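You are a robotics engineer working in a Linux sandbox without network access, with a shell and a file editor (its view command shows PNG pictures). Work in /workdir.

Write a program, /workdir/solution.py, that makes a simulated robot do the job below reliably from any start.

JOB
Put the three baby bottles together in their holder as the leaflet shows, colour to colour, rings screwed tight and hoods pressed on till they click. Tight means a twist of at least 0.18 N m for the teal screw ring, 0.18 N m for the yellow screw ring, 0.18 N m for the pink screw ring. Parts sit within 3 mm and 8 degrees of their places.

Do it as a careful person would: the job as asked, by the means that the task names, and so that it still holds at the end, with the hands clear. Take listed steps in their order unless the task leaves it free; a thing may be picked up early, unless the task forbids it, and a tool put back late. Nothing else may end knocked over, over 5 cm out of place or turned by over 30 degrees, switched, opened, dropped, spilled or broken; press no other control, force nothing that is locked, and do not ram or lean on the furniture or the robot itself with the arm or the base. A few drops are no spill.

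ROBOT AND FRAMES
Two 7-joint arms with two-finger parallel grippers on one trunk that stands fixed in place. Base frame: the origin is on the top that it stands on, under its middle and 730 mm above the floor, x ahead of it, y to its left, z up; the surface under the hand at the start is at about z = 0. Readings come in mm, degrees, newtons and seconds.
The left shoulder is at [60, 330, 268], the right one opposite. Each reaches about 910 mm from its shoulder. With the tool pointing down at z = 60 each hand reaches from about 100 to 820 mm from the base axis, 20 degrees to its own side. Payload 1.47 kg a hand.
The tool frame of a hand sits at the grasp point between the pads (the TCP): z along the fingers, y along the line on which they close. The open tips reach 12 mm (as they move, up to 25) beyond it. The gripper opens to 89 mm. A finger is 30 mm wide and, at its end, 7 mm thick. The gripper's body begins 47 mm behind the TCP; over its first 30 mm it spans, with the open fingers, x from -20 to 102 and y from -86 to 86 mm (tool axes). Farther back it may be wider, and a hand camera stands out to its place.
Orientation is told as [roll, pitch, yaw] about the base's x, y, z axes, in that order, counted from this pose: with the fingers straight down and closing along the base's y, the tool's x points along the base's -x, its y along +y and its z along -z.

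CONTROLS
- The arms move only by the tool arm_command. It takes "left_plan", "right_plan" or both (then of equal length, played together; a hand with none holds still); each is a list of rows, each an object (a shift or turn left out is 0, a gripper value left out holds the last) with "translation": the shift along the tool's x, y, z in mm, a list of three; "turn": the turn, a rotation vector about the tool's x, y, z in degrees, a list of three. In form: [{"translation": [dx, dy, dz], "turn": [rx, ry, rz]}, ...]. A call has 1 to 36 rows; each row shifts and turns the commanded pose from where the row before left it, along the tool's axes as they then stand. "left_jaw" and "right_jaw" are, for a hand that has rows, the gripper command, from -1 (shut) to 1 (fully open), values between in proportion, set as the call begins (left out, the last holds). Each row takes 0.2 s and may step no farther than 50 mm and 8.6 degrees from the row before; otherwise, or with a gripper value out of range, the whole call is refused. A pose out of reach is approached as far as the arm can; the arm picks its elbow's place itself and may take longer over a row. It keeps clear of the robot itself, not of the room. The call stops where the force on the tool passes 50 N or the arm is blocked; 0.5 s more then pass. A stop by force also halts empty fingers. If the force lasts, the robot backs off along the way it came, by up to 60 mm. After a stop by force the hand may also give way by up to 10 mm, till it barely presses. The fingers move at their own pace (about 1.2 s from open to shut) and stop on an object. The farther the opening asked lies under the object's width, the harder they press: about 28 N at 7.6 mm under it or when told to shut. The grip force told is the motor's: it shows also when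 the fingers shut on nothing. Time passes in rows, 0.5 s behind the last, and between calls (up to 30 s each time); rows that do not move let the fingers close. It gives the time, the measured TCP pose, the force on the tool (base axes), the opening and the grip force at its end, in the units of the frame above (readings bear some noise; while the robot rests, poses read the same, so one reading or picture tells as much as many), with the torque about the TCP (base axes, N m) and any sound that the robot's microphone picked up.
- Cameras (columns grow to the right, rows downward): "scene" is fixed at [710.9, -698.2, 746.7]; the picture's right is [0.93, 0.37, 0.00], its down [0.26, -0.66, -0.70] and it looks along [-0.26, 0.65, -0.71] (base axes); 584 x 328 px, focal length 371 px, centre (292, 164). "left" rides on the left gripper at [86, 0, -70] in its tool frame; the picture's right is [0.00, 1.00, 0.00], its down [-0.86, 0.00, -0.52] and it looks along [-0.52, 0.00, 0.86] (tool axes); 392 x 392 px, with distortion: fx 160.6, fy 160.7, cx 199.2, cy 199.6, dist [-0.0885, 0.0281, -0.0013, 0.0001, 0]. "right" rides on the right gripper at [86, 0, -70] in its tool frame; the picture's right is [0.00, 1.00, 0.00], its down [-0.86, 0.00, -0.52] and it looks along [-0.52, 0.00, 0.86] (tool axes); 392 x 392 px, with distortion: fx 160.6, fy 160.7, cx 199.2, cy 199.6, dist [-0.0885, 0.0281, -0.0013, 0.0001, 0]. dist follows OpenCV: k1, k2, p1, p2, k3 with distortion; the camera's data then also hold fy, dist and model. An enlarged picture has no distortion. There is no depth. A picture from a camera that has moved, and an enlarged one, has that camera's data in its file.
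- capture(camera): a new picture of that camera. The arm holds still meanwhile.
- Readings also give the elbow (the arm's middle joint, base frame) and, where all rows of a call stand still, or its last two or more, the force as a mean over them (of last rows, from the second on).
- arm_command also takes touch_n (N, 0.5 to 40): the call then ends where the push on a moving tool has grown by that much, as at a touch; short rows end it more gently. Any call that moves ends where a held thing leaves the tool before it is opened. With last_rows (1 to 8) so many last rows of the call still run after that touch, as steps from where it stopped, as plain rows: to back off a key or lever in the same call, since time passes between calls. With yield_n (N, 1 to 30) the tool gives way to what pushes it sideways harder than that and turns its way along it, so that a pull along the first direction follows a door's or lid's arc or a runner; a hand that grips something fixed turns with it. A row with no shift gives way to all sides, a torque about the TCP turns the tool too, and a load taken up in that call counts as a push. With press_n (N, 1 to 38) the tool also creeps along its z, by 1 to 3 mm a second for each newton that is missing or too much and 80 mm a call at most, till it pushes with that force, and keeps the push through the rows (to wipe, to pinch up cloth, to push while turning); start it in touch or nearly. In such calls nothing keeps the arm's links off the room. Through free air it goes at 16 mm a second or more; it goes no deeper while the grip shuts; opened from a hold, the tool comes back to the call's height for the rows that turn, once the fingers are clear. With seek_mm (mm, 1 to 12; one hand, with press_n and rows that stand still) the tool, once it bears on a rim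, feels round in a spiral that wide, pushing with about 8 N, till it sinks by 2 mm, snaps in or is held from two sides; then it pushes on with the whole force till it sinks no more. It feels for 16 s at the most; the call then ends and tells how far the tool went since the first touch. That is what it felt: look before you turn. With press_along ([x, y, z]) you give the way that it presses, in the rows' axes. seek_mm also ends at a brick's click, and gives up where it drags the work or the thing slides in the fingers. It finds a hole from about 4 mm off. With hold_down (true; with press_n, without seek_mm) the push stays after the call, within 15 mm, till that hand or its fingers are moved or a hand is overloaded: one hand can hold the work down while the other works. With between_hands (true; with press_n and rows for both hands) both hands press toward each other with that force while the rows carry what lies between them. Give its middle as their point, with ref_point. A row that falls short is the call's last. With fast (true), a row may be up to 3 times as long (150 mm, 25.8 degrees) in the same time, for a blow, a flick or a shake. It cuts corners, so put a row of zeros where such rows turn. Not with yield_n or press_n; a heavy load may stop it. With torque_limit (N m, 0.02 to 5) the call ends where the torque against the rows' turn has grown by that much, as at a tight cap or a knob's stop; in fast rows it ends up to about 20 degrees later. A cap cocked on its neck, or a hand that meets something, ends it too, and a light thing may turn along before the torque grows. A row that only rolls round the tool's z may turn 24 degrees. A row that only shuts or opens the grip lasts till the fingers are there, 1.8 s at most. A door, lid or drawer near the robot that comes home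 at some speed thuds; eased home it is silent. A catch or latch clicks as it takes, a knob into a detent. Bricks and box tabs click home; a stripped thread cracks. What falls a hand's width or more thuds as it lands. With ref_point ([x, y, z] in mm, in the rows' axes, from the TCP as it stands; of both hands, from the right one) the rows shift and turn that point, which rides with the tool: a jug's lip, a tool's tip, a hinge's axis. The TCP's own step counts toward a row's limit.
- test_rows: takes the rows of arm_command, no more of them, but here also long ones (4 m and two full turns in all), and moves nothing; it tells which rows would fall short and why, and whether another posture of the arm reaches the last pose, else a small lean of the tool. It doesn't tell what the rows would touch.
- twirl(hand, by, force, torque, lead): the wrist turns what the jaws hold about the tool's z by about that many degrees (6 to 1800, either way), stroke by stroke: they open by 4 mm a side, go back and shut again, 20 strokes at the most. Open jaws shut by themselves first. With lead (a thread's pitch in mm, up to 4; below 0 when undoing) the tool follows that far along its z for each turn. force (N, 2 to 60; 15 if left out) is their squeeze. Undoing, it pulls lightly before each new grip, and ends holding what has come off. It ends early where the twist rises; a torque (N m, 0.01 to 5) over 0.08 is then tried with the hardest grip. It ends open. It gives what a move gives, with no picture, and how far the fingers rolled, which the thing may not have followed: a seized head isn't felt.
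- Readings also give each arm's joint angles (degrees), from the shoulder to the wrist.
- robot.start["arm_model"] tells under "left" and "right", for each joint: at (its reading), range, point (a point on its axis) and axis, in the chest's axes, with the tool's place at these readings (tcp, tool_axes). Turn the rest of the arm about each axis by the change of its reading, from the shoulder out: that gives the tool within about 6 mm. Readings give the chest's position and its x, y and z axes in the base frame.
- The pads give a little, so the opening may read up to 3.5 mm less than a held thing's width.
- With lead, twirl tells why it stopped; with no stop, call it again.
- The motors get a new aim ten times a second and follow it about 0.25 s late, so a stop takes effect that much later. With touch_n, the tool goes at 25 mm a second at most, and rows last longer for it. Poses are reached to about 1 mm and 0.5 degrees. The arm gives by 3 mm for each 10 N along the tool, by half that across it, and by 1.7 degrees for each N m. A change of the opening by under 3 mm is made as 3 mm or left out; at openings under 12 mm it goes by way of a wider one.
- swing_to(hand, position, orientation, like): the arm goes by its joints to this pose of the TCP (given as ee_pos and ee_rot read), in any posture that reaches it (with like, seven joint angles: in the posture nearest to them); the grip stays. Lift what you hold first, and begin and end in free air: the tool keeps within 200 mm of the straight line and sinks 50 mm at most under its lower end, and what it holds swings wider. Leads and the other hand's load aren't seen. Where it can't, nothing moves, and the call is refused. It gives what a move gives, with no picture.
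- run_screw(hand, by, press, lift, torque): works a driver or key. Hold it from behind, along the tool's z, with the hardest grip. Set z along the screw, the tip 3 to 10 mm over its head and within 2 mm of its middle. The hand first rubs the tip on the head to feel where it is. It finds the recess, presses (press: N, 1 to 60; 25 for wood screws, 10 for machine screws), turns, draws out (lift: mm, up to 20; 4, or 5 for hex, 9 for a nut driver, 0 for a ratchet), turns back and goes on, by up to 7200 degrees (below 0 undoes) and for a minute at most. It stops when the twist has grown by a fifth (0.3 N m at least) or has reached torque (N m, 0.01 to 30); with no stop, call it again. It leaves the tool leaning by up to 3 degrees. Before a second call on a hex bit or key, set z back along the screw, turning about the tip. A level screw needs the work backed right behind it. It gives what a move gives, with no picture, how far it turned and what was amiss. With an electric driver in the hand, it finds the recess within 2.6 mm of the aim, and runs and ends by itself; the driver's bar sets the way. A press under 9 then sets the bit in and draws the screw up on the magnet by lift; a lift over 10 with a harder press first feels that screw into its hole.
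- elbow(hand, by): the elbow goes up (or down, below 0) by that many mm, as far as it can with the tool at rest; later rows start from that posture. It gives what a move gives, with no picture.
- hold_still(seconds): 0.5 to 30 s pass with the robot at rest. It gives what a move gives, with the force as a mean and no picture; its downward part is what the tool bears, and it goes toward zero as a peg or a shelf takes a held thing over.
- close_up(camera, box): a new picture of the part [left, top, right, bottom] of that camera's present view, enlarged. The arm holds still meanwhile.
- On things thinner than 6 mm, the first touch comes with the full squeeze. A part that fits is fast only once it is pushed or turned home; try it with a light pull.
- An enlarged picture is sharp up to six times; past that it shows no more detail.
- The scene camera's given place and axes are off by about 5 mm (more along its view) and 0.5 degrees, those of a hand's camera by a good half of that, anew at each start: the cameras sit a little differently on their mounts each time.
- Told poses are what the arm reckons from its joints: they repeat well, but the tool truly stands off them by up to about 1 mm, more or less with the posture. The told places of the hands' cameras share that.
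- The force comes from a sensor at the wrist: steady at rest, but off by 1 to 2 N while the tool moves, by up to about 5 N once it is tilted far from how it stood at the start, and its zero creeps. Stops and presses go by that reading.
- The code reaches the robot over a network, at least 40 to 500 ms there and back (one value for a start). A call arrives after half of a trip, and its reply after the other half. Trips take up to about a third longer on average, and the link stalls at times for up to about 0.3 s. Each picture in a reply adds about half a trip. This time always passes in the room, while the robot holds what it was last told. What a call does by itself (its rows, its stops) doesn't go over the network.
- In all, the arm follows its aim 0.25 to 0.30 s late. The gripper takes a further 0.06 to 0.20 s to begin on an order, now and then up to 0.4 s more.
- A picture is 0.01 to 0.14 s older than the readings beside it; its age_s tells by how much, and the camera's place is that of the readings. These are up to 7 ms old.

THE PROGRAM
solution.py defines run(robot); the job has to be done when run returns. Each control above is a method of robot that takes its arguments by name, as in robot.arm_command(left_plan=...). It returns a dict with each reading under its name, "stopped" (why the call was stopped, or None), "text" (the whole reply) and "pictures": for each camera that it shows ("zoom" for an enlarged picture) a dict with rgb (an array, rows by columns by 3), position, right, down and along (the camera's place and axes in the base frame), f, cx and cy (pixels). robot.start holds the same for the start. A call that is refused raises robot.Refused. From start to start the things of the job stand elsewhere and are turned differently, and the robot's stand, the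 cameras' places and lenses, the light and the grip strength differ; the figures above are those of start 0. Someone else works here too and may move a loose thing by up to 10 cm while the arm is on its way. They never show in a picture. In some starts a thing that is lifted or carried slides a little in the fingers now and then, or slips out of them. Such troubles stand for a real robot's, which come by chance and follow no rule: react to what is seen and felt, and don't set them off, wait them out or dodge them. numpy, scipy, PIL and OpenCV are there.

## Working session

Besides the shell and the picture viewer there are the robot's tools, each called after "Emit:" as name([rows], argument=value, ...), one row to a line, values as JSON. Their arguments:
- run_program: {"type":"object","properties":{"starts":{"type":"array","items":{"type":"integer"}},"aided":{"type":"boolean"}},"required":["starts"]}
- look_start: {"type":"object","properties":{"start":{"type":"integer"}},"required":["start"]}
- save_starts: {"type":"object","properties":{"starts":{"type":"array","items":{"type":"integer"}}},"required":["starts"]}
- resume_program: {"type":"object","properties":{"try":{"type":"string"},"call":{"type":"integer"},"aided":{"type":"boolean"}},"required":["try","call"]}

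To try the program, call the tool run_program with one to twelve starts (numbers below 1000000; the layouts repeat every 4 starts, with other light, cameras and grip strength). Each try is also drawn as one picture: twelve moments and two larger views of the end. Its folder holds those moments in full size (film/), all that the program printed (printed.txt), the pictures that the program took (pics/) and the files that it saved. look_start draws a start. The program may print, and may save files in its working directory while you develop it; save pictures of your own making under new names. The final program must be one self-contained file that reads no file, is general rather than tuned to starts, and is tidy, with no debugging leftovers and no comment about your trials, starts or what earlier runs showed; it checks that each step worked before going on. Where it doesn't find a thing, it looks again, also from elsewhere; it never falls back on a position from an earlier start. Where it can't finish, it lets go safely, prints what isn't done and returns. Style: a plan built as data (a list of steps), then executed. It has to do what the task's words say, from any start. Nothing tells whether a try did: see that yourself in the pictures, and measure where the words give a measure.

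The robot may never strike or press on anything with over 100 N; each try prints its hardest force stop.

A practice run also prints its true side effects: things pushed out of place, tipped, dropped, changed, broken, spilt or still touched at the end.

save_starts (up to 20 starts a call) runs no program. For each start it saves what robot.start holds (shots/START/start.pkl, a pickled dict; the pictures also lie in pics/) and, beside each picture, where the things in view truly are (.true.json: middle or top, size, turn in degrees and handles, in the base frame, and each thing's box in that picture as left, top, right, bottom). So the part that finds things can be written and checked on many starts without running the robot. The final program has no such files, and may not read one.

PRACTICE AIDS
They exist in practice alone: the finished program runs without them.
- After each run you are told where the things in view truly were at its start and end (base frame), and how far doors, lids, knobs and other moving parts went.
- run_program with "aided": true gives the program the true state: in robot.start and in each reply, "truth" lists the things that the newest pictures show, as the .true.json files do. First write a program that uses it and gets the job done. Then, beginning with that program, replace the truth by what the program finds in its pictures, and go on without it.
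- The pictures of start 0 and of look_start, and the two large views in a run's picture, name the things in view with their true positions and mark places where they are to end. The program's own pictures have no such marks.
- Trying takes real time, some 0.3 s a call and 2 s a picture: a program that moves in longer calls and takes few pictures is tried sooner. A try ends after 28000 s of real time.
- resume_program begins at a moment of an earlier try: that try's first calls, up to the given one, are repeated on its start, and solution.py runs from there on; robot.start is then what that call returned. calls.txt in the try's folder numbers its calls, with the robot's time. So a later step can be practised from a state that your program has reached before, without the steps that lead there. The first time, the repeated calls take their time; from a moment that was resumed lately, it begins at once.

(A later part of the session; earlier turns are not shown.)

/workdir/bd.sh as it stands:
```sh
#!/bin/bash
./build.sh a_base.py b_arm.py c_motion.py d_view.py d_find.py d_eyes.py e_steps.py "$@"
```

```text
truly, at the start (base frame, mm): bottle holder middle [431.0, 17.0, 26.0], turned 91.0 degrees; teal vented bottle middle [379.0, -283.0, 57.0], turned 91.0 degrees; vent tube middle [489.0, -197.0, 43.0], turned 91.0 degrees; bottle nipple middle [354.0, 232.0, 29.0], turned 91.0 degrees; yellow vented bottle middle [380.0, -368.0, 57.0], turned 91.0 degrees; vent tube middle [489.0, -282.0, 43.0], turned 91.0 degrees; bottle nipple middle [353.0, 317.0, 29.0], turned 91.0 degrees; pink vented bottle middle [379.0, -198.0, 57.0], turned 91.0 degrees; vent tube middle [490.0, -367.0, 43.0], turned 91.0 degrees; bottle nipple middle [352.0, 402.0, 29.0], turned 91.0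 degrees; teal screw ring middle [437.0, 402.0, 20.0], turned 1.0 degrees; teal bottle hood middle [529.0, 233.0, 33.0], turned 1.0 degrees; yellow screw ring middle [439.0, 232.0, 20.0], turned 1.0 degrees; yellow bottle hood middle [528.0, 318.0, 33.0], turned 1.0 degrees; pink screw ring middle [438.0, 317.0, 20.0], turned 1.0 degrees; pink bottle hood middle [527.0, 403.0, 33.0], turned 1.0 degrees
truly, at the end (base frame, mm): bottle holder middle [432.0, 17.0, 26.0], turned 91.0 degrees; teal vented bottle middle [432.0, -70.0, 63.0], turned 88.0 degrees; vent tube middle [432.0, -70.0, 85.0], turned 89.0 degrees; bottle nipple middle [432.0, -70.0, 135.0], turned 73.0 degrees; yellow vented bottle middle [433.0, 16.0, 63.0], turned 76.0 degrees; bottle nipple middle [433.0, 16.0, 135.0], turned 105.0 degrees; pink vented bottle middle [431.0, 102.0, 63.0], turned 74.0 degrees; teal screw ring middle [432.0, -70.0, 111.0], turned -102.0 degrees; teal bottle hood middle [432.0, -70.0, 137.0], turned -44.0 degrees; yellow screw ring middle [433.0, 16.0, 111.0], turned -5.0 degrees; yellow bottle hood middle [433.0, 16.0, 137.0], turned -29.0 degrees; pink screw ring middle [431.0, 102.0, 111.0], turned -58.0 degrees; pink bottle hood middle [431.0, 102.0, 137.0], turned -45.0 degrees; grey project board middle [471.0, 18.0, 23.0], turned 91.0 degrees; baby bottle leaflet middle [159.0, -19.0, 133.0], turned 90.0 degrees; toddler t-shirt middle [342.0, -638.0, 35.0], its own corners (two of the hem, then the upper outer ends) [[435.0, -614.0, 4.0], [342.0, -608.0, 1.0], [266.0, -573.0, 3.0], [374.0, -734.0, 1.0]], the middle of its top edge [251.0, -679.0, 9.0], 22% lying open
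Next: find the parts.
Next: stand the teal bottle in its hole.
Next: stand the yellow bottle in its hole.
Next: stand the pink bottle in its hole.
Next: put a vent into the teal bottle.
Next: put a vent into the yellow bottle.
Next: put a vent into the pink bottle.
Next: set a nipple on the teal bottle.
Next: set a nipple on the yellow bottle.
Next: set a nipple on the pink bottle.
Next: set the teal ring on.
Next: screw the teal ring down.
Next: tighten the teal ring.
The teal ring took a twist of 0.33 N m.
Next: set the yellow ring on.
Next: screw the yellow ring down.
Next: tighten the yellow ring.
The yellow ring took a twist of 0.28 N m.
Next: set the pink ring on.
Next: screw the pink ring down.
Next: tighten the pink ring.
The pink ring took a twist of 0.28 N m.
Next: set the teal hood on.
Next: press the teal hood till it clicks.
Next: set the yellow hood on.
Next: press the yellow hood till it clicks.
Next: set the pink hood on.
Next: press the pink hood till it clicks.
All three bottles are put together.

start 114: the program ran to its end; ended at 800 s after 516 calls; force stops 0; side effects: none; picture: runs/046_start114/film.png
truly, at the start (base frame, mm): bottle holder middle [404.0, -66.0, 26.0], turned 135.0 degrees; teal vented bottle middle [577.0, -317.0, 57.0], turned 135.0 degrees; vent tube middle [595.0, -180.0, 43.0], turned 135.0 degrees; bottle nipple middle [200.0, 34.0, 29.0], turned 135.0 degrees; yellow vented bottle middle [637.0, -378.0, 57.0], turned 135.0 degrees; vent tube middle [655.0, -240.0, 43.0], turned 135.0 degrees; bottle nipple middle [140.0, 94.0, 29.0], turned 135.0 degrees; pink vented bottle middle [517.0, -257.0, 57.0], turned 135.0 degrees; vent tube middle [715.0, -300.0, 43.0], turned 135.0 degrees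; bottle nipple middle [80.0, 154.0, 29.0], turned 135.0 degrees; teal screw ring middle [140.0, 214.0, 20.0], turned 45.0 degrees; teal bottle hood middle [324.0, 157.0, 33.0], turned 45.0 degrees; yellow screw ring middle [260.0, 94.0, 20.0], turned 45.0 degrees; yellow bottle hood middle [264.0, 217.0, 33.0], turned 45.0 degrees; pink screw ring middle [200.0, 154.0, 20.0], turned 45.0 degrees; pink bottle hood middle [204.0, 278.0, 33.0], turned 45.0 degrees
truly, at the end (base frame, mm): bottle holder middle [405.0, -65.0, 26.0], turned 135.0 degrees; teal vented bottle middle [465.0, -126.0, 63.0], turned 160.0 degrees; bottle nipple middle [465.0, -126.0, 135.0], turned 43.0 degrees; yellow vented bottle middle [406.0, -65.0, 63.0], turned -178.0 degrees; bottle nipple middle [407.0, -64.0, 135.0], turned 50.0 degrees; pink vented bottle middle [345.0, -4.0, 63.0], turned 150.0 degrees; teal screw ring middle [465.0, -126.0, 111.0], turned -2.0 degrees; teal bottle hood middle [465.0, -126.0, 137.0], turned 0.0 degrees; yellow screw ring middle [406.0, -65.0, 111.0], turned 40.0 degrees; yellow bottle hood middle [406.0, -65.0, 137.0], turned -111.0 degrees; pink screw ring middle [345.0, -4.0, 111.0], turned -35.0 degrees; pink bottle hood middle [345.0, -4.0, 137.0], turned -75.0 degrees; grey project board middle [433.0, -38.0, 23.0], turned 135.0 degrees; baby bottle leaflet middle [250.0, -276.0, 133.0], turned 138.0 degrees
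Next: find the parts.
Next: stand the teal bottle in its hole.
Next: stand the yellow bottle in its hole.
Next: stand the pink bottle in its hole.
Next: put a vent into the teal bottle.
Next: put a vent into the yellow bottle.
Next: put a vent into the pink bottle.
Next: set a nipple on the teal bottle.
Next: set a nipple on the yellow bottle.
Next: set a nipple on the pink bottle.
Next: set the teal ring on.
Next: screw the teal ring down.
Next: tighten the teal ring.
The teal ring took a twist of 0.34 N m.
Next: set the yellow ring on.
Next: screw the yellow ring down.
Next: tighten the yellow ring.
The yellow ring took a twist of 0.29 N m.
Next: set the pink ring on.
Next: screw the pink ring down.
Next: tighten the pink ring.
The pink ring took a twist of 0.28 N m.
Next: set the teal hood on.
Next: press the teal hood till it clicks.
Next: set the yellow hood on.
Next: press the yellow hood till it clicks.
Next: set the pink hood on.
Next: press the pink hood till it clicks.
All three bottles are put together.

start 115: the program ran to its end; ended at 790 s after 543 calls; force stops 0; side effects: none; picture: runs/046_start115/film.png
truly, at the start (base frame, mm): bottle holder middle [443.0, 129.0, 26.0], turned 89.0 degrees; teal vented bottle middle [383.0, -170.0, 57.0], turned 89.0 degrees; vent tube middle [494.0, -87.0, 43.0], turned 89.0 degrees; bottle nipple middle [371.0, 345.0, 29.0], turned 89.0 degrees; yellow vented bottle middle [382.0, -255.0, 57.0], turned 89.0 degrees; vent tube middle [493.0, -172.0, 43.0], turned 89.0 degrees; bottle nipple middle [373.0, 430.0, 29.0], turned 89.0 degrees; pink vented bottle middle [384.0, -85.0, 57.0], turned 89.0 degrees; vent tube middle [492.0, -257.0, 43.0], turned 89.0 degrees; bottle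 nipple middle [374.0, 515.0, 29.0], turned 89.0 degrees; teal screw ring middle [459.0, 514.0, 20.0], turned -1.0 degrees; teal bottle hood middle [546.0, 343.0, 33.0], turned -1.0 degrees; yellow screw ring middle [456.0, 344.0, 20.0], turned -1.0 degrees; yellow bottle hood middle [548.0, 428.0, 33.0], turned -1.0 degrees; pink screw ring middle [458.0, 429.0, 20.0], turned -1.0 degrees; pink bottle hood middle [549.0, 513.0, 33.0], turned -1.0 degrees
truly, at the end (base frame, mm): bottle holder middle [444.0, 129.0, 26.0], turned 89.0 degrees; teal vented bottle middle [442.0, 43.0, 63.0], turned 82.0 degrees; bottle nipple middle [442.0, 44.0, 135.0], turned 63.0 degrees; yellow vented bottle middle [444.0, 130.0, 63.0], turned -120.0 degrees; pink vented bottle middle [445.0, 215.0, 63.0], turned 167.0 degrees; teal screw ring middle [442.0, 43.0, 111.0], turned -106.0 degrees; teal bottle hood middle [442.0, 43.0, 137.0], turned -16.0 degrees; yellow screw ring middle [444.0, 130.0, 111.0], turned 119.0 degrees; yellow bottle hood middle [444.0, 130.0, 137.0], turned 179.0 degrees; pink screw ring middle [445.0, 215.0, 111.0], turned -66.0 degrees; pink bottle hood middle [445.0, 215.0, 137.0], turned -91.0 degrees; grey project board middle [483.0, 129.0, 23.0], turned 89.0 degrees; baby bottle leaflet middle [171.0, -24.0, 133.0], turned 94.0 degrees
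Next: find the parts.
Next: stand the teal bottle in its hole.
Next: stand the yellow bottle in its hole.
Next: stand the pink bottle in its hole.
Next: put a vent into the teal bottle.
Next: put a vent into the yellow bottle.
Next: put a vent into the pink bottle.
Next: set a nipple on the teal bottle.
Next: set a nipple on the yellow bottle.
Next: set a nipple on the pink bottle.
Next: set the teal ring on.
Next: screw the teal ring down.
Next: tighten the teal ring.
The teal ring took a twist of 0.30 N m.
Next: set the yellow ring on.
Next: screw the yellow ring down.
Next: tighten the yellow ring.
The yellow ring took a twist of 0.75 N m.
Next: set the pink ring on.
Trouble: the left hand stopped: stopped in row 3 (left hand): the held thing left the tool; the commanded pose is now the measured one.
Next: set the pink ring on.
Next: screw the pink ring down.
Next: tighten the pink ring.
The pink ring took a twist of 0.29 N m.
Next: set the teal hood on.
Next: press the teal hood till it clicks.
Next: set the yellow hood on.
Next: press the yellow hood till it clicks.
Next: set the pink hood on.
Next: press the pink hood till it clicks.
All three bottles are put together.

start 116: the program ran to its end; ended at 800 s after 529 calls; force stops 0; side effects: none; picture: runs/046_start116/film.png
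truly, at the start (base frame, mm): bottle holder middle [439.0, -38.0, 26.0], turned 90.0 degrees; teal vented bottle middle [382.0, -337.0, 57.0], turned 90.0 degrees; vent tube middle [492.0, -253.0, 43.0], turned 90.0 degrees; bottle nipple middle [365.0, 178.0, 29.0], turned 90.0 degrees; yellow vented bottle middle [381.0, -422.0, 57.0], turned 90.0 degrees; vent tube middle [492.0, -338.0, 43.0], turned 90.0 degrees; bottle nipple middle [366.0, 263.0, 29.0], turned 90.0 degrees; pink vented bottle middle [382.0, -252.0, 57.0], turned 90.0 degrees; vent tube middle [491.0, -423.0, 43.0], turned 90.0 degrees; bottle nipple middle [366.0, 348.0, 29.0], turned 90.0 degrees; teal screw ring middle [451.0, 347.0, 20.0], turned 0.0 degrees; teal bottle hood middle [540.0, 176.0, 33.0], turned 0.0 degrees; yellow screw ring middle [450.0, 177.0, 20.0], turned 0.0 degrees; yellow bottle hood middle [541.0, 261.0, 33.0], turned 0.0 degrees; pink screw ring middle [451.0, 262.0, 20.0], turned 0.0 degrees; pink bottle hood middle [541.0, 346.0, 33.0], turned 0.0 degrees
truly, at the end (base frame, mm): bottle holder middle [439.0, -38.0, 26.0], turned 90.0 degrees; teal vented bottle middle [440.0, -123.0, 63.0], turned 83.0 degrees; vent tube middle [439.0, -123.0, 85.0], turned 69.0 degrees; bottle nipple middle [439.0, -123.0, 135.0], turned 56.0 degrees; yellow vented bottle middle [439.0, -39.0, 63.0], turned 83.0 degrees; vent tube middle [440.0, -39.0, 85.0], turned 82.0 degrees; pink vented bottle middle [440.0, 47.0, 63.0], turned 111.0 degrees; teal screw ring middle [440.0, -123.0, 111.0], turned -17.0 degrees; teal bottle hood middle [440.0, -123.0, 137.0], turned -46.0 degrees; yellow screw ring middle [439.0, -39.0, 111.0], turned -17.0 degrees; yellow bottle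 hood middle [439.0, -39.0, 137.0], turned -35.0 degrees; pink screw ring middle [440.0, 47.0, 111.0], turned -62.0 degrees; pink bottle hood middle [440.0, 47.0, 137.0], turned -30.0 degrees; grey project board middle [479.0, -38.0, 23.0], turned 90.0 degrees; baby bottle leaflet middle [162.0, -47.0, 133.0], turned 92.0 degrees; toddler t-shirt middle [342.0, -638.0, 35.0], its own corners (two of the hem, then the upper outer ends) [[435.0, -614.0, 4.0], [342.0, -608.0, 1.0], [266.0, -573.0, 3.0], [374.0, -734.0, 1.0]], the middle of its top edge [251.0, -679.0, 9.0], 22% lying open
Next: find the parts.
Next: stand the teal bottle in its hole.
Next: stand the yellow bottle in its hole.
Trouble: the yellow bottle is not where it was.
Next: stand the yellow bottle in its hole.
Next: stand the pink bottle in its hole.
Next: put a vent into the teal bottle.
Next: put a vent into the yellow bottle.
Next: put a vent into the pink bottle.
Next: set a nipple on the teal bottle.
Next: set a nipple on the yellow bottle.
Next: set a nipple on the pink bottle.
Next: set the teal ring on.
Next: screw the teal ring down.
Next: tighten the teal ring.
The teal ring took a twist of 0.29 N m.
Next: set the yellow ring on.
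Next: screw the yellow ring down.
Next: tighten the yellow ring.
The yellow ring took a twist of 0.32 N m.
Next: set the pink ring on.
Next: screw the pink ring down.
Next: tighten the pink ring.
The pink ring took a twist of 0.30 N m.
Next: set the teal hood on.
Next: press the teal hood till it clicks.
Next: set the yellow hood on.
Next: press the yellow hood till it clicks.
Next: set the pink hood on.
Next: press the pink hood till it clicks.
All three bottles are put together.

start 117: the program ran to its end; ended at 722 s after 501 calls; force stops 0; side effects: none; picture: runs/046_start117/film.png
truly, at the start (base frame, mm): bottle holder middle [431.0, 17.0, 26.0], turned 91.0 degrees; teal vented bottle middle [379.0, -283.0, 57.0], turned 91.0 degrees; vent tube middle [489.0, -197.0, 43.0], turned 91.0 degrees; bottle nipple middle [354.0, 232.0, 29.0], turned 91.0 degrees; yellow vented bottle middle [380.0, -368.0, 57.0], turned 91.0 degrees; vent tube middle [489.0, -282.0, 43.0], turned 91.0 degrees; bottle nipple middle [353.0, 317.0, 29.0], turned 91.0 degrees; pink vented bottle middle [379.0, -198.0, 57.0], turned 91.0 degrees; vent tube middle [490.0, -367.0, 43.0], turned 91.0 degrees; bottle nipple middle [352.0, 402.0, 29.0], turned 91.0 degrees; teal screw ring middle [437.0, 402.0, 20.0], turned 1.0 degrees; teal bottle hood middle [529.0, 233.0, 33.0], turned 1.0 degrees; yellow screw ring middle [439.0, 232.0, 20.0], turned 1.0 degrees; yellow bottle hood middle [528.0, 318.0, 33.0], turned 1.0 degrees; pink screw ring middle [438.0, 317.0, 20.0], turned 1.0 degrees; pink bottle hood middle [527.0, 403.0, 33.0], turned 1.0 degrees
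truly, at the end (base frame, mm): bottle holder middle [432.0, 18.0, 26.0], turned 91.0 degrees; teal vented bottle middle [434.0, -69.0, 63.0], turned 91.0 degrees; vent tube middle [433.0, -69.0, 85.0], turned 91.0 degrees; yellow vented bottle middle [433.0, 17.0, 63.0], turned 75.0 degrees; vent tube middle [433.0, 17.0, 85.0], turned 105.0 degrees; pink vented bottle middle [432.0, 105.0, 63.0], turned 80.0 degrees; vent tube middle [432.0, 104.0, 85.0], turned 94.0 degrees; teal screw ring middle [434.0, -69.0, 111.0], turned -101.0 degrees; teal bottle hood middle [434.0, -69.0, 137.0], turned -39.0 degrees; yellow screw ring middle [433.0, 17.0, 111.0], turned -10.0 degrees; yellow bottle hood middle [433.0, 17.0, 137.0], turned -29.0 degrees; pink screw ring middle [432.0, 105.0, 111.0], turned -49.0 degrees; pink bottle hood middle [432.0, 105.0, 137.0], turned -45.0 degrees; grey project board middle [471.0, 18.0, 23.0], turned 91.0 degrees; baby bottle leaflet middle [159.0, -19.0, 133.0], turned 90.0 degrees; toddler t-shirt middle [342.0, -638.0, 35.0], its own corners (two of the hem, then the upper outer ends) [[435.0, -614.0, 4.0], [342.0, -608.0, 1.0], [266.0, -573.0, 3.0], [374.0, -734.0, 1.0]], the middle of its top edge [251.0, -679.0, 9.0], 22% lying open
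Next: find the parts.
Next: stand the teal bottle in its hole.
Next: stand the yellow bottle in its hole.
Next: stand the pink bottle in its hole.
Next: put a vent into the teal bottle.
Next: put a vent into the yellow bottle.
Next: put a vent into the pink bottle.
Trouble: the right hand stopped: stopped in row 2 (right hand): the held thing left the tool; the commanded pose is now the measured one.
Next: set a nipple on the teal bottle.
Next: set a nipple on the yellow bottle.
Next: set a nipple on the pink bottle.
Next: set the teal ring on.
Next: screw the teal ring down.
Next: tighten the teal ring.
The teal ring took a twist of 0.31 N m.
Next: set the yellow ring on.
Next: screw the yellow ring down.
Next: tighten the yellow ring.
The yellow ring took a twist of 0.32 N m.
Next: set the pink ring on.
Next: screw the pink ring down.
Next: tighten the pink ring.
The pink ring took a twist of 0.33 N m.
Next: set the teal hood on.
Next: press the teal hood till it clicks.
Next: set the yellow hood on.
Next: press the yellow hood till it clicks.
Next: set the pink hood on.
Next: press the pink hood till it clicks.
All three bottles are put together.

start 118: the program ran to its end; ended at 998 s after 526 calls; force stops 0; side effects: none; picture: runs/046_start118/film.png
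truly, at the start (base frame, mm): bottle holder middle [404.0, -66.0, 26.0], turned 135.0 degrees; teal vented bottle middle [577.0, -317.0, 57.0], turned 135.0 degrees; vent tube middle [595.0, -180.0, 43.0], turned 135.0 degrees; bottle nipple middle [200.0, 34.0, 29.0], turned 135.0 degrees; yellow vented bottle middle [637.0, -378.0, 57.0], turned 135.0 degrees; vent tube middle [655.0, -240.0, 43.0], turned 135.0 degrees; bottle nipple middle [140.0, 94.0, 29.0], turned 135.0 degrees; pink vented bottle middle [517.0, -257.0, 57.0], turned 135.0 degrees; vent tube middle [715.0, -300.0, 43.0], turned 135.0 degrees; bottle nipple middle [80.0, 154.0, 29.0], turned 135.0 degrees; teal screw ring middle [140.0, 214.0, 20.0], turned 45.0 degrees; teal bottle hood middle [324.0, 157.0, 33.0], turned 45.0 degrees; yellow screw ring middle [260.0, 94.0, 20.0], turned 45.0 degrees; yellow bottle hood middle [264.0, 217.0, 33.0], turned 45.0 degrees; pink screw ring middle [200.0, 154.0, 20.0], turned 45.0 degrees; pink bottle hood middle [204.0, 278.0, 33.0], turned 45.0 degrees
truly, at the end (base frame, mm): bottle holder middle [406.0, -66.0, 26.0], turned 135.0 degrees; teal vented bottle middle [467.0, -128.0, 63.0], turned 159.0 degrees; bottle nipple middle [467.0, -129.0, 135.0], turned 39.0 degrees; yellow vented bottle middle [407.0, -66.0, 63.0], turned 178.0 degrees; pink vented bottle middle [346.0, -6.0, 63.0], turned 156.0 degrees; teal screw ring middle [467.0, -128.0, 111.0], turned -3.0 degrees; teal bottle hood middle [467.0, -128.0, 137.0], turned 15.0 degrees; yellow screw ring middle [407.0, -66.0, 111.0], turned 34.0 degrees; yellow bottle hood middle [407.0, -66.0, 137.0], turned -106.0 degrees; pink screw ring middle [346.0, -6.0, 111.0], turned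 -18.0 degrees; pink bottle hood middle [346.0, -6.0, 137.0], turned -81.0 degrees; grey project board middle [433.0, -38.0, 23.0], turned 135.0 degrees; baby bottle leaflet middle [250.0, -276.0, 133.0], turned 138.0 degrees
Next: find the parts.
Next: stand the teal bottle in its hole.
Next: stand the yellow bottle in its hole.
Next: stand the pink bottle in its hole.
Next: put a vent into the teal bottle.
Next: put a vent into the yellow bottle.
Next: put a vent into the pink bottle.
Next: set a nipple on the teal bottle.
Next: set a nipple on the yellow bottle.
Next: set a nipple on the pink bottle.
Next: set the teal ring on.
Next: screw the teal ring down.
Next: tighten the teal ring.
The teal ring took a twist of 0.29 N m.
Next: set the yellow ring on.
Next: screw the yellow ring down.
Next: tighten the yellow ring.
The yellow ring took a twist of 0.32 N m.
Next: set the pink ring on.
Next: screw the pink ring down.
Next: tighten the pink ring.
The pink ring took a twist of 0.32 N m.
Next: set the teal hood on.
Next: press the teal hood till it clicks.
Next: set the yellow hood on.
Next: press the yellow hood till it clicks.
Next: set the pink hood on.
Next: press the pink hood till it clicks.
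All three bottles are put together.

start 119: the program ran to its end; ended at 913 s after 510 calls; force stops 0; side effects: none; picture: runs/046_start119/film.png
truly, at the start (base frame, mm): bottle holder middle [443.0, 129.0, 26.0], turned 89.0 degrees; teal vented bottle middle [383.0, -170.0, 57.0], turned 89.0 degrees; vent tube middle [494.0, -87.0, 43.0], turned 89.0 degrees; bottle nipple middle [371.0, 345.0, 29.0], turned 89.0 degrees; yellow vented bottle middle [382.0, -255.0, 57.0], turned 89.0 degrees; vent tube middle [493.0, -172.0, 43.0], turned 89.0 degrees; bottle nipple middle [373.0, 430.0, 29.0], turned 89.0 degrees; pink vented bottle middle [384.0, -85.0, 57.0], turned 89.0 degrees; vent tube middle [492.0, -257.0, 43.0], turned 89.0 degrees; bottle nipple middle [374.0, 515.0, 29.0], turned 89.0 degrees; teal screw ring middle [459.0, 514.0, 20.0], turned -1.0 degrees; teal bottle hood middle [546.0, 343.0, 33.0], turned -1.0 degrees; yellow screw ring middle [456.0, 344.0, 20.0], turned -1.0 degrees; yellow bottle hood middle [548.0, 428.0, 33.0], turned -1.0 degrees; pink screw ring middle [458.0, 429.0, 20.0], turned -1.0 degrees; pink bottle hood middle [549.0, 513.0, 33.0], turned -1.0 degrees
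truly, at the end (base frame, mm): bottle holder middle [443.0, 129.0, 26.0], turned 89.0 degrees; teal vented bottle middle [441.0, 44.0, 63.0], turned 84.0 degrees; vent tube middle [441.0, 44.0, 85.0], turned 70.0 degrees; bottle nipple middle [442.0, 44.0, 135.0], turned 60.0 degrees; yellow vented bottle middle [443.0, 129.0, 63.0], turned -135.0 degrees; vent tube middle [443.0, 129.0, 85.0], turned -165.0 degrees; pink vented bottle middle [445.0, 216.0, 63.0], turned 163.0 degrees; vent tube middle [445.0, 216.0, 85.0], turned -138.0 degrees; teal screw ring middle [441.0, 44.0, 111.0], turned -107.0 degrees; teal bottle hood middle [441.0, 44.0, 137.0], turned -16.0 degrees; yellow screw ring middle [443.0, 129.0, 111.0], turned 18.0 degrees; yellow bottle hood middle [443.0, 129.0, 137.0], turned -120.0 degrees; pink screw ring middle [445.0, 216.0, 111.0], turned -56.0 degrees; pink bottle hood middle [445.0, 216.0, 137.0], turned -91.0 degrees; grey project board middle [483.0, 129.0, 23.0], turned 89.0 degrees; baby bottle leaflet middle [171.0, -24.0, 133.0], turned 94.0 degrees
Next: find the parts.
Next: stand the teal bottle in its hole.
Next: stand the yellow bottle in its hole.
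Next: stand the pink bottle in its hole.
Next: put a vent into the teal bottle.
Next: put a vent into the yellow bottle.
Next: put a vent into the pink bottle.
Next: set a nipple on the teal bottle.
Next: set a nipple on the yellow bottle.
Next: set a nipple on the pink bottle.
Next: set the teal ring on.
Next: screw the teal ring down.
Next: tighten the teal ring.
The teal ring took a twist of 0.30 N m.
Next: set the yellow ring on.
Next: screw the yellow ring down.
Next: tighten the yellow ring.
The yellow ring took a twist of 0.31 N m.
Next: set the pink ring on.
Next: screw the pink ring down.
Next: tighten the pink ring.
The pink ring took a twist of 0.28 N m.
Next: set the teal hood on.
Next: press the teal hood till it clicks.
Next: set the yellow hood on.
Next: press the yellow hood till it clicks.
Next: set the pink hood on.
Next: press the pink hood till it clicks.
All three bottles are put together.

start 120: the program ran to its end; ended at 1007 s after 580 calls; force stops 0; side effects: none; picture: runs/046_start120/film.png
truly, at the start (base frame, mm): bottle holder middle [439.0, -38.0, 26.0], turned 90.0 degrees; teal vented bottle middle [382.0, -337.0, 57.0], turned 90.0 degrees; vent tube middle [492.0, -253.0, 43.0], turned 90.0 degrees; bottle nipple middle [365.0, 178.0, 29.0], turned 90.0 degrees; yellow vented bottle middle [381.0, -422.0, 57.0], turned 90.0 degrees; vent tube middle [492.0, -338.0, 43.0], turned 90.0 degrees; bottle nipple middle [366.0, 263.0, 29.0], turned 90.0 degrees; pink vented bottle middle [382.0, -252.0, 57.0], turned 90.0 degrees; vent tube middle [491.0, -423.0, 43.0], turned 90.0 degrees; bottle nipple middle [366.0, 348.0, 29.0], turned 90.0 degrees; teal screw ring middle [451.0, 347.0, 20.0],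 turned 0.0 degrees; teal bottle hood middle [540.0, 176.0, 33.0], turned 0.0 degrees; yellow screw ring middle [450.0, 177.0, 20.0], turned 0.0 degrees; yellow bottle hood middle [541.0, 261.0, 33.0], turned 0.0 degrees; pink screw ring middle [451.0, 262.0, 20.0], turned 0.0 degrees; pink bottle hood middle [541.0, 346.0, 33.0], turned 0.0 degrees
truly, at the end (base frame, mm): bottle holder middle [439.0, -38.0, 26.0], turned 90.0 degrees; teal vented bottle middle [437.0, -125.0, 63.0], turned 87.0 degrees; vent tube middle [437.0, -124.0, 85.0], turned 86.0 degrees; bottle nipple middle [438.0, -125.0, 135.0], turned -97.0 degrees; yellow vented bottle middle [439.0, -37.0, 63.0], turned 72.0 degrees; vent tube middle [439.0, -37.0, 85.0], turned 101.0 degrees; bottle nipple middle [439.0, -37.0, 135.0], turned 82.0 degrees; pink vented bottle middle [439.0, 48.0, 63.0], turned 71.0 degrees; vent tube middle [439.0, 48.0, 85.0], turned 161.0 degrees; teal screw ring middle [437.0, -125.0, 111.0], turned -101.0 degrees; teal bottle hood middle [437.0, -125.0, 137.0], turned -46.0 degrees; yellow screw ring middle [439.0, -37.0, 111.0], turned -10.0 degrees; yellow bottle hood middle [439.0, -37.0, 137.0], turned -30.0 degrees; pink screw ring middle [439.0, 48.0, 111.0], turned -56.0 degrees; pink bottle hood middle [439.0, 48.0, 137.0], turned -30.0 degrees; grey project board middle [479.0, -38.0, 23.0], turned 90.0 degrees
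Next: find the parts.
Next: stand the teal bottle in its hole.
Next: stand the yellow bottle in its hole.
Next: stand the pink bottle in its hole.
Next: put a vent into the teal bottle.
Next: put a vent into the yellow bottle.
Next: put a vent into the pink bottle.
Next: set a nipple on the teal bottle.
Trouble: the left hand stopped: stopped (left hand): the held thing left the tool; the commanded pose is now the measured one.
Next: set a nipple on the teal bottle.
Next: set a nipple on the teal bottle.
Trouble: the left hand stopped: stopped in row 1 (left hand): the held thing left the tool; the commanded pose is now the measured one.
Next: set a nipple on the teal bottle.
Next: set a nipple on the teal bottle.
Next: set a nipple on the yellow bottle.
Next: set a nipple on the pink bottle.
Next: set the teal ring on.
Next: screw the teal ring down.
Next: tighten the teal ring.
The teal ring took a twist of 0.31 N m.
Next: set the yellow ring on.
Next: screw the yellow ring down.
Next: tighten the yellow ring.
The yellow ring took a twist of 0.28 N m.
Next: set the pink ring on.
Next: screw the pink ring down.
Next: tighten the pink ring.
The pink ring took a twist of 0.30 N m.
Next: set the teal hood on.
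Next: press the teal hood till it clicks.
Next: set the yellow hood on.
Next: press the yellow hood till it clicks.
Next: set the pink hood on.
Next: press the pink hood till it clicks.
All three bottles are put together.

start 121: the program ran to its end; ended at 940 s after 505 calls; force stops 0; side effects: none; picture: runs/046_start121/film.png
truly, at the start (base frame, mm): bottle holder middle [431.0, 17.0, 26.0], turned 91.0 degrees; teal vented bottle middle [379.0, -283.0, 57.0], turned 91.0 degrees; vent tube middle [489.0, -197.0, 43.0], turned 91.0 degrees; bottle nipple middle [354.0, 232.0, 29.0], turned 91.0 degrees; yellow vented bottle middle [380.0, -368.0, 57.0], turned 91.0 degrees; vent tube middle [489.0, -282.0, 43.0], turned 91.0 degrees; bottle nipple middle [353.0, 317.0, 29.0], turned 91.0 degrees; pink vented bottle middle [379.0, -198.0, 57.0], turned 91.0 degrees; vent tube middle [490.0, -367.0, 43.0], turned 91.0 degrees; bottle nipple middle [352.0, 402.0, 29.0], turned 91.0 degrees; teal screw ring middle [437.0, 402.0, 20.0], turned 1.0 degrees; teal bottle hood middle [529.0, 233.0, 33.0], turned 1.0 degrees; yellow screw ring middle [439.0, 232.0, 20.0], turned 1.0 degrees; yellow bottle hood middle [528.0, 318.0, 33.0], turned 1.0 degrees; pink screw ring middle [438.0, 317.0, 20.0], turned 1.0 degrees; pink bottle hood middle [527.0, 403.0, 33.0], turned 1.0 degrees
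truly, at the end (base frame, mm): bottle holder middle [432.0, 17.0, 26.0], turned 91.0 degrees; teal vented bottle middle [433.0, -70.0, 63.0], turned 89.0 degrees; vent tube middle [433.0, -71.0, 85.0], turned 89.0 degrees; bottle nipple middle [433.0, -71.0, 135.0], turned 75.0 degrees; yellow vented bottle middle [431.0, 16.0, 63.0], turned 77.0 degrees; bottle nipple middle [431.0, 16.0, 135.0], turned 90.0 degrees; pink vented bottle middle [431.0, 102.0, 63.0], turned 80.0 degrees; teal screw ring middle [433.0, -70.0, 111.0], turned -100.0 degrees; teal bottle hood middle [433.0, -70.0, 137.0], turned -46.0 degrees; yellow screw ring middle [431.0, 16.0, 111.0], turned -4.0 degrees; yellow bottle hood middle [431.0, 16.0, 137.0], turned -29.0 degrees; pink screw ring middle [431.0, 102.0, 111.0], turned -50.0 degrees; pink bottle hood middle [431.0, 102.0, 137.0], turned -45.0 degrees; grey project board middle [471.0, 18.0, 23.0], turned 91.0 degrees; baby bottle leaflet middle [159.0, -19.0, 133.0], turned 90.0 degrees; toddler t-shirt middle [342.0, -638.0, 35.0], its own corners (two of the hem, then the upper outer ends) [[435.0, -614.0, 4.0], [342.0, -608.0, 1.0], [266.0, -573.0, 3.0], [374.0, -734.0, 1.0]], the middle of its top edge [251.0, -679.0, 9.0], 22% lying open
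Next: find the parts.
Next: stand the teal bottle in its hole.
Next: stand the yellow bottle in its hole.
Next: stand the pink bottle in its hole.
Next: put a vent into the teal bottle.
Next: put a vent into the yellow bottle.
Next: put a vent into the pink bottle.
Next: set a nipple on the teal bottle.
Next: set a nipple on the yellow bottle.
Next: set a nipple on the pink bottle.
Next: set the teal ring on.
Next: screw the teal ring down.
Next: tighten the teal ring.
The teal ring took a twist of 0.32 N m.
Next: set the yellow ring on.
Next: screw the yellow ring down.
Next: tighten the yellow ring.
The yellow ring took a twist of 0.28 N m.
Next: set the pink ring on.
Next: screw the pink ring down.
Next: tighten the pink ring.
The pink ring took a twist of 0.33 N m.
Next: set the teal hood on.
Next: press the teal hood till it clicks.
Next: set the yellow hood on.
Next: press the yellow hood till it clicks.
Next: set the pink hood on.
Next: press the pink hood till it clicks.
All three bottles are put together.
```

```bash
cd /workdir; ls runs/046_start115 | head; sed -n 1,5p runs/046_start115/calls.txt | cut -c1-300; wc -l runs/046_start115/calls.txt; cp solution.py /tmp/solution_046.py
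```

```text
calls.txt
film
film.png
pics
printed.txt
solution.py
1 0.2 s close_up
2 0.4 s close_up
3 0.5 s close_up
4 0.6 s close_up
5 6.2 s arm_command
543 runs/046_start115/calls.txt
```

View /workdir/runs/046_start115/film.png

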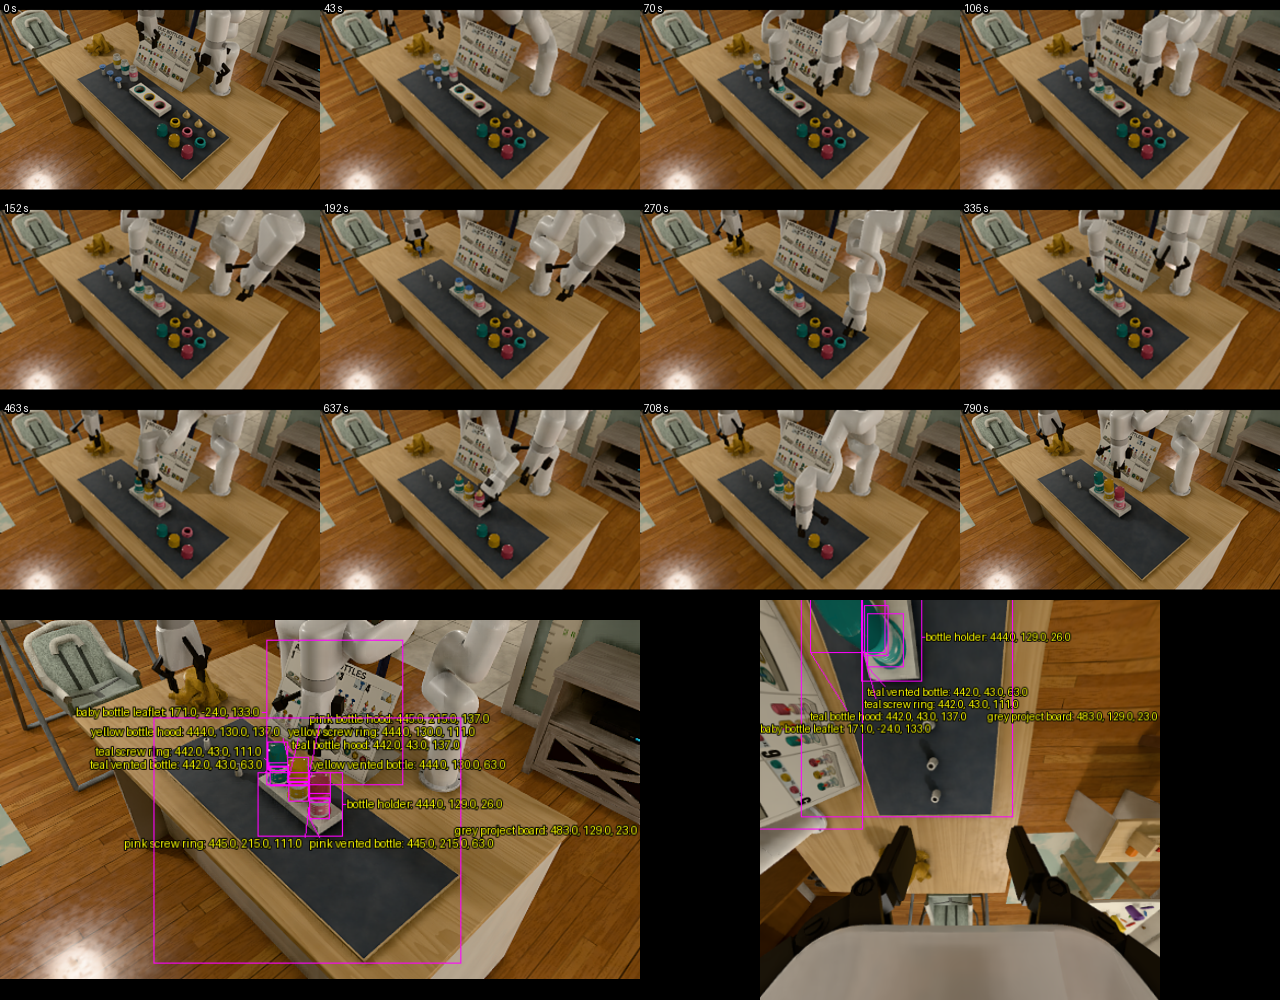

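```bash
cd /workdir; ./bd.sh y_log.py; tail -32 src/y_log.py
```

```text
for _n in ("fit_resting","fit_fallen","fit_seated","fit_held"): _wrap(_n)
_scan=scan
def scan(view,wanted,*a):
    F=_scan(view,wanted,*a)
    LOG.note("   scan for",len(wanted),"found",len(F),[f"{p.kind} {p.colour} {np.round(m.part.middle).tolist()} tilt {slant(m.part.axis):.0f} m {m.merit:.2f}" for p,m in F.items()] if len(F)<5 else "")
    return F
_survey=Eyes.survey
def _s(self):
    _survey(self); LOG.note("   leaflet",np.round(self.bench.leaflet,1).tolist(),"errors",{k:np.round(v,2).tolist() for k,v in self.errors.items()})
Eyes.survey=_s
_do=Assembler.do
def _d(self,step):
    pickle.dump(dict(parts=[vars(p) for p in self.bench.parts],bench={k:v for k,v in vars(self.bench).items() if k not in("parts","holes")},errors=self.eyes.errors,tints=self.eyes.tints,lenses={k:{a:b for a,b in vars(v).items() if a!="colours"} for k,v in self.eyes.lenses.items()},surveyed=self.surveyed,holds={h:v and (self.bench.parts.index(v.part),v.foot,v.axis) for h,v in self.hands.holds.items()}),open(f"s{LOG.n:04d}.pkl","wb"))
    return _do(self,step)
Assembler.do=_d
_run=run
def run(robot):
    global LOG, print
    LOG=Logged(robot); t=time.time(); c=time.process_time()
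    pickle.dump(globals().get("START0",robot.start),open("start.pkl","wb"))
    def print(*a):
        LOG.note("##",*a)
        if not str(a[0]).startswith(("Next","The ")): builtins.print(f"[{LOG.n} {LOG.last['time_s']:.0f}]",*a)
    try: _run(LOG)
    finally: print(f"real: {time.time()-t:.0f} s, cpu {time.process_time()-c:.0f} s")
_nudge=Assembler.nudge
def _n(self,part,ways):
    LOG.note("## nudge",part,"from",np.round(part.middle).tolist(),"by",np.round(ways[0].poses[-1][0]-ways[0].poses[2][0]).tolist()); _nudge(self,part,ways)
Assembler.nudge=_n
_fl=find_leaflet
def find_leaflet(view,board,near=None):
    r=_fl(view,board,near); LOG.note("   find_leaflet",np.round(r[0],1).tolist(),round(float(r[1]),2),"near" if near is not None else ""); return r
```

Emit:
run_program(starts=[115,111], aided=false)

```text
start 115: the program ran to its end; ended at 1157 s after 748 calls; force stops 0; side effects: none; picture: runs/047_start115/film.png
truly, at the start (base frame, mm): bottle holder middle [443.0, 129.0, 26.0], turned 89.0 degrees; teal vented bottle middle [383.0, -170.0, 57.0], turned 89.0 degrees; vent tube middle [494.0, -87.0, 43.0], turned 89.0 degrees; bottle nipple middle [371.0, 345.0, 29.0], turned 89.0 degrees; yellow vented bottle middle [382.0, -255.0, 57.0], turned 89.0 degrees; vent tube middle [493.0, -172.0, 43.0], turned 89.0 degrees; bottle nipple middle [373.0, 430.0, 29.0], turned 89.0 degrees; pink vented bottle middle [384.0, -85.0, 57.0], turned 89.0 degrees; vent tube middle [492.0, -257.0, 43.0], turned 89.0 degrees; bottle nipple middle [374.0, 515.0, 29.0], turned 89.0 degrees; teal screw ring middle [459.0, 514.0, 20.0], turned -1.0 degrees; teal bottle hood middle [546.0, 343.0, 33.0], turned -1.0 degrees; yellow screw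 ring middle [456.0, 344.0, 20.0], turned -1.0 degrees; yellow bottle hood middle [548.0, 428.0, 33.0], turned -1.0 degrees; pink screw ring middle [458.0, 429.0, 20.0], turned -1.0 degrees; pink bottle hood middle [549.0, 513.0, 33.0], turned -1.0 degrees
truly, at the end (base frame, mm): bottle holder middle [443.0, 129.0, 26.0], turned 89.0 degrees; teal vented bottle middle [442.0, 42.0, 63.0], turned 83.0 degrees; bottle nipple middle [443.0, 42.0, 135.0], turned 31.0 degrees; yellow vented bottle middle [444.0, 130.0, 63.0], turned 101.0 degrees; bottle nipple middle [443.0, 130.0, 135.0], turned 12.0 degrees; pink vented bottle middle [444.0, 214.0, 63.0], turned 163.0 degrees; bottle nipple middle [445.0, 214.0, 135.0], turned -18.0 degrees; teal screw ring middle [442.0, 42.0, 111.0], turned -103.0 degrees; teal bottle hood middle [442.0, 42.0, 137.0], turned 30.0 degrees; yellow screw ring middle [444.0, 130.0, 111.0], turned -12.0 degrees; yellow bottle hood middle [444.0, 130.0, 137.0], turned -59.0 degrees; pink screw ring middle [444.0, 214.0, 111.0], turned -86.0 degrees; pink bottle hood middle [444.0, 214.0, 137.0], turned -91.0 degrees; grey project board middle [483.0, 129.0, 23.0], turned 89.0 degrees; baby bottle leaflet middle [171.0, -24.0, 133.0], turned 94.0 degrees; toddler t-shirt middle [342.0, -538.0, 35.0], its own corners (two of the hem, then the upper outer ends) [[435.0, -514.0, 4.0], [342.0, -508.0, 1.0], [266.0, -473.0, 3.0], [374.0, -634.0, 1.0]], the middle of its top edge [251.0, -579.0, 9.0], 22% lying open
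[99 162] Trouble: the right hand stopped: stopped in row 3 (right hand): the held thing left the tool; the commanded pose is now the measured one.
[192 281] Trouble: the nipple for the teal bottle does not sit in its place.
[460 700] Trouble: the left hand stopped: stopped (left hand): the held thing left the tool; the commanded pose is now the measured one.
[488 751] Trouble: the teal hood is not where it was.
[504 782] Trouble: the left hand stopped: stopped (left hand): the held thing left the tool; the commanded pose is now the measured one.
[519 807] Trouble: the teal hood is not where it was.
[536 844] Trouble: the teal hood is not where it was.
[580 920] Trouble: the teal hood met something over the teal ring.
[589 932] Trouble: the teal hood met something over the teal ring.
[598 944] Trouble: the teal hood met something over the teal ring.
[748 1157] All three bottles are put together.
[748 1157] real: 1688 s, cpu 169 s

start 111: the program ran to its end; ended at 837 s after 538 calls; force stops 0; side effects: none; picture: runs/047_start111/film.png
truly, at the start (base frame, mm): bottle holder middle [443.0, 129.0, 26.0], turned 89.0 degrees; teal vented bottle middle [383.0, -170.0, 57.0], turned 89.0 degrees; vent tube middle [494.0, -87.0, 43.0], turned 89.0 degrees; bottle nipple middle [371.0, 345.0, 29.0], turned 89.0 degrees; yellow vented bottle middle [382.0, -255.0, 57.0], turned 89.0 degrees; vent tube middle [493.0, -172.0, 43.0], turned 89.0 degrees; bottle nipple middle [373.0, 430.0, 29.0], turned 89.0 degrees; pink vented bottle middle [384.0, -85.0, 57.0], turned 89.0 degrees; vent tube middle [492.0, -257.0, 43.0], turned 89.0 degrees; bottle nipple middle [374.0, 515.0, 29.0], turned 89.0 degrees; teal screw ring middle [459.0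, 514.0, 20.0], turned -1.0 degrees; teal bottle hood middle [546.0, 343.0, 33.0], turned -1.0 degrees; yellow screw ring middle [456.0, 344.0, 20.0], turned -1.0 degrees; yellow bottle hood middle [548.0, 428.0, 33.0], turned -1.0 degrees; pink screw ring middle [458.0, 429.0, 20.0], turned -1.0 degrees; pink bottle hood middle [549.0, 513.0, 33.0], turned -1.0 degrees
truly, at the end (base frame, mm): bottle holder middle [443.0, 129.0, 26.0], turned 89.0 degrees; teal vented bottle middle [442.0, 43.0, 63.0], turned 86.0 degrees; vent tube middle [443.0, 43.0, 85.0], turned 124.0 degrees; yellow vented bottle middle [443.0, 128.0, 63.0], turned 107.0 degrees; vent tube middle [444.0, 128.0, 85.0], turned 114.0 degrees; pink vented bottle middle [445.0, 214.0, 63.0], turned 159.0 degrees; vent tube middle [445.0, 214.0, 85.0], turned 73.0 degrees; teal screw ring middle [442.0, 43.0, 111.0], turned -12.0 degrees; teal bottle hood middle [442.0, 43.0, 137.0], turned -16.0 degrees; yellow screw ring middle [443.0, 128.0, 111.0], turned -7.0 degrees; yellow bottle hood middle [443.0, 128.0, 137.0], turned 174.0 degrees; pink screw ring middle [445.0, 214.0, 111.0], turned -63.0 degrees; pink bottle hood middle [445.0, 214.0, 137.0], turned -92.0 degrees; grey project board middle [483.0, 129.0, 23.0], turned 89.0 degrees; baby bottle leaflet middle [171.0, -24.0, 133.0], turned 94.0 degrees
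[96 139] Trouble: the right hand stopped: stopped (right hand): the held thing left the tool; the commanded pose is now the measured one.
[97 139] Trouble: the right hand stopped: stopped in row 1 (right hand): the held thing left the tool; the commanded pose is now the measured one.
[538 837] All three bottles are put together.
[538 837] real: 1185 s, cpu 71 s
```

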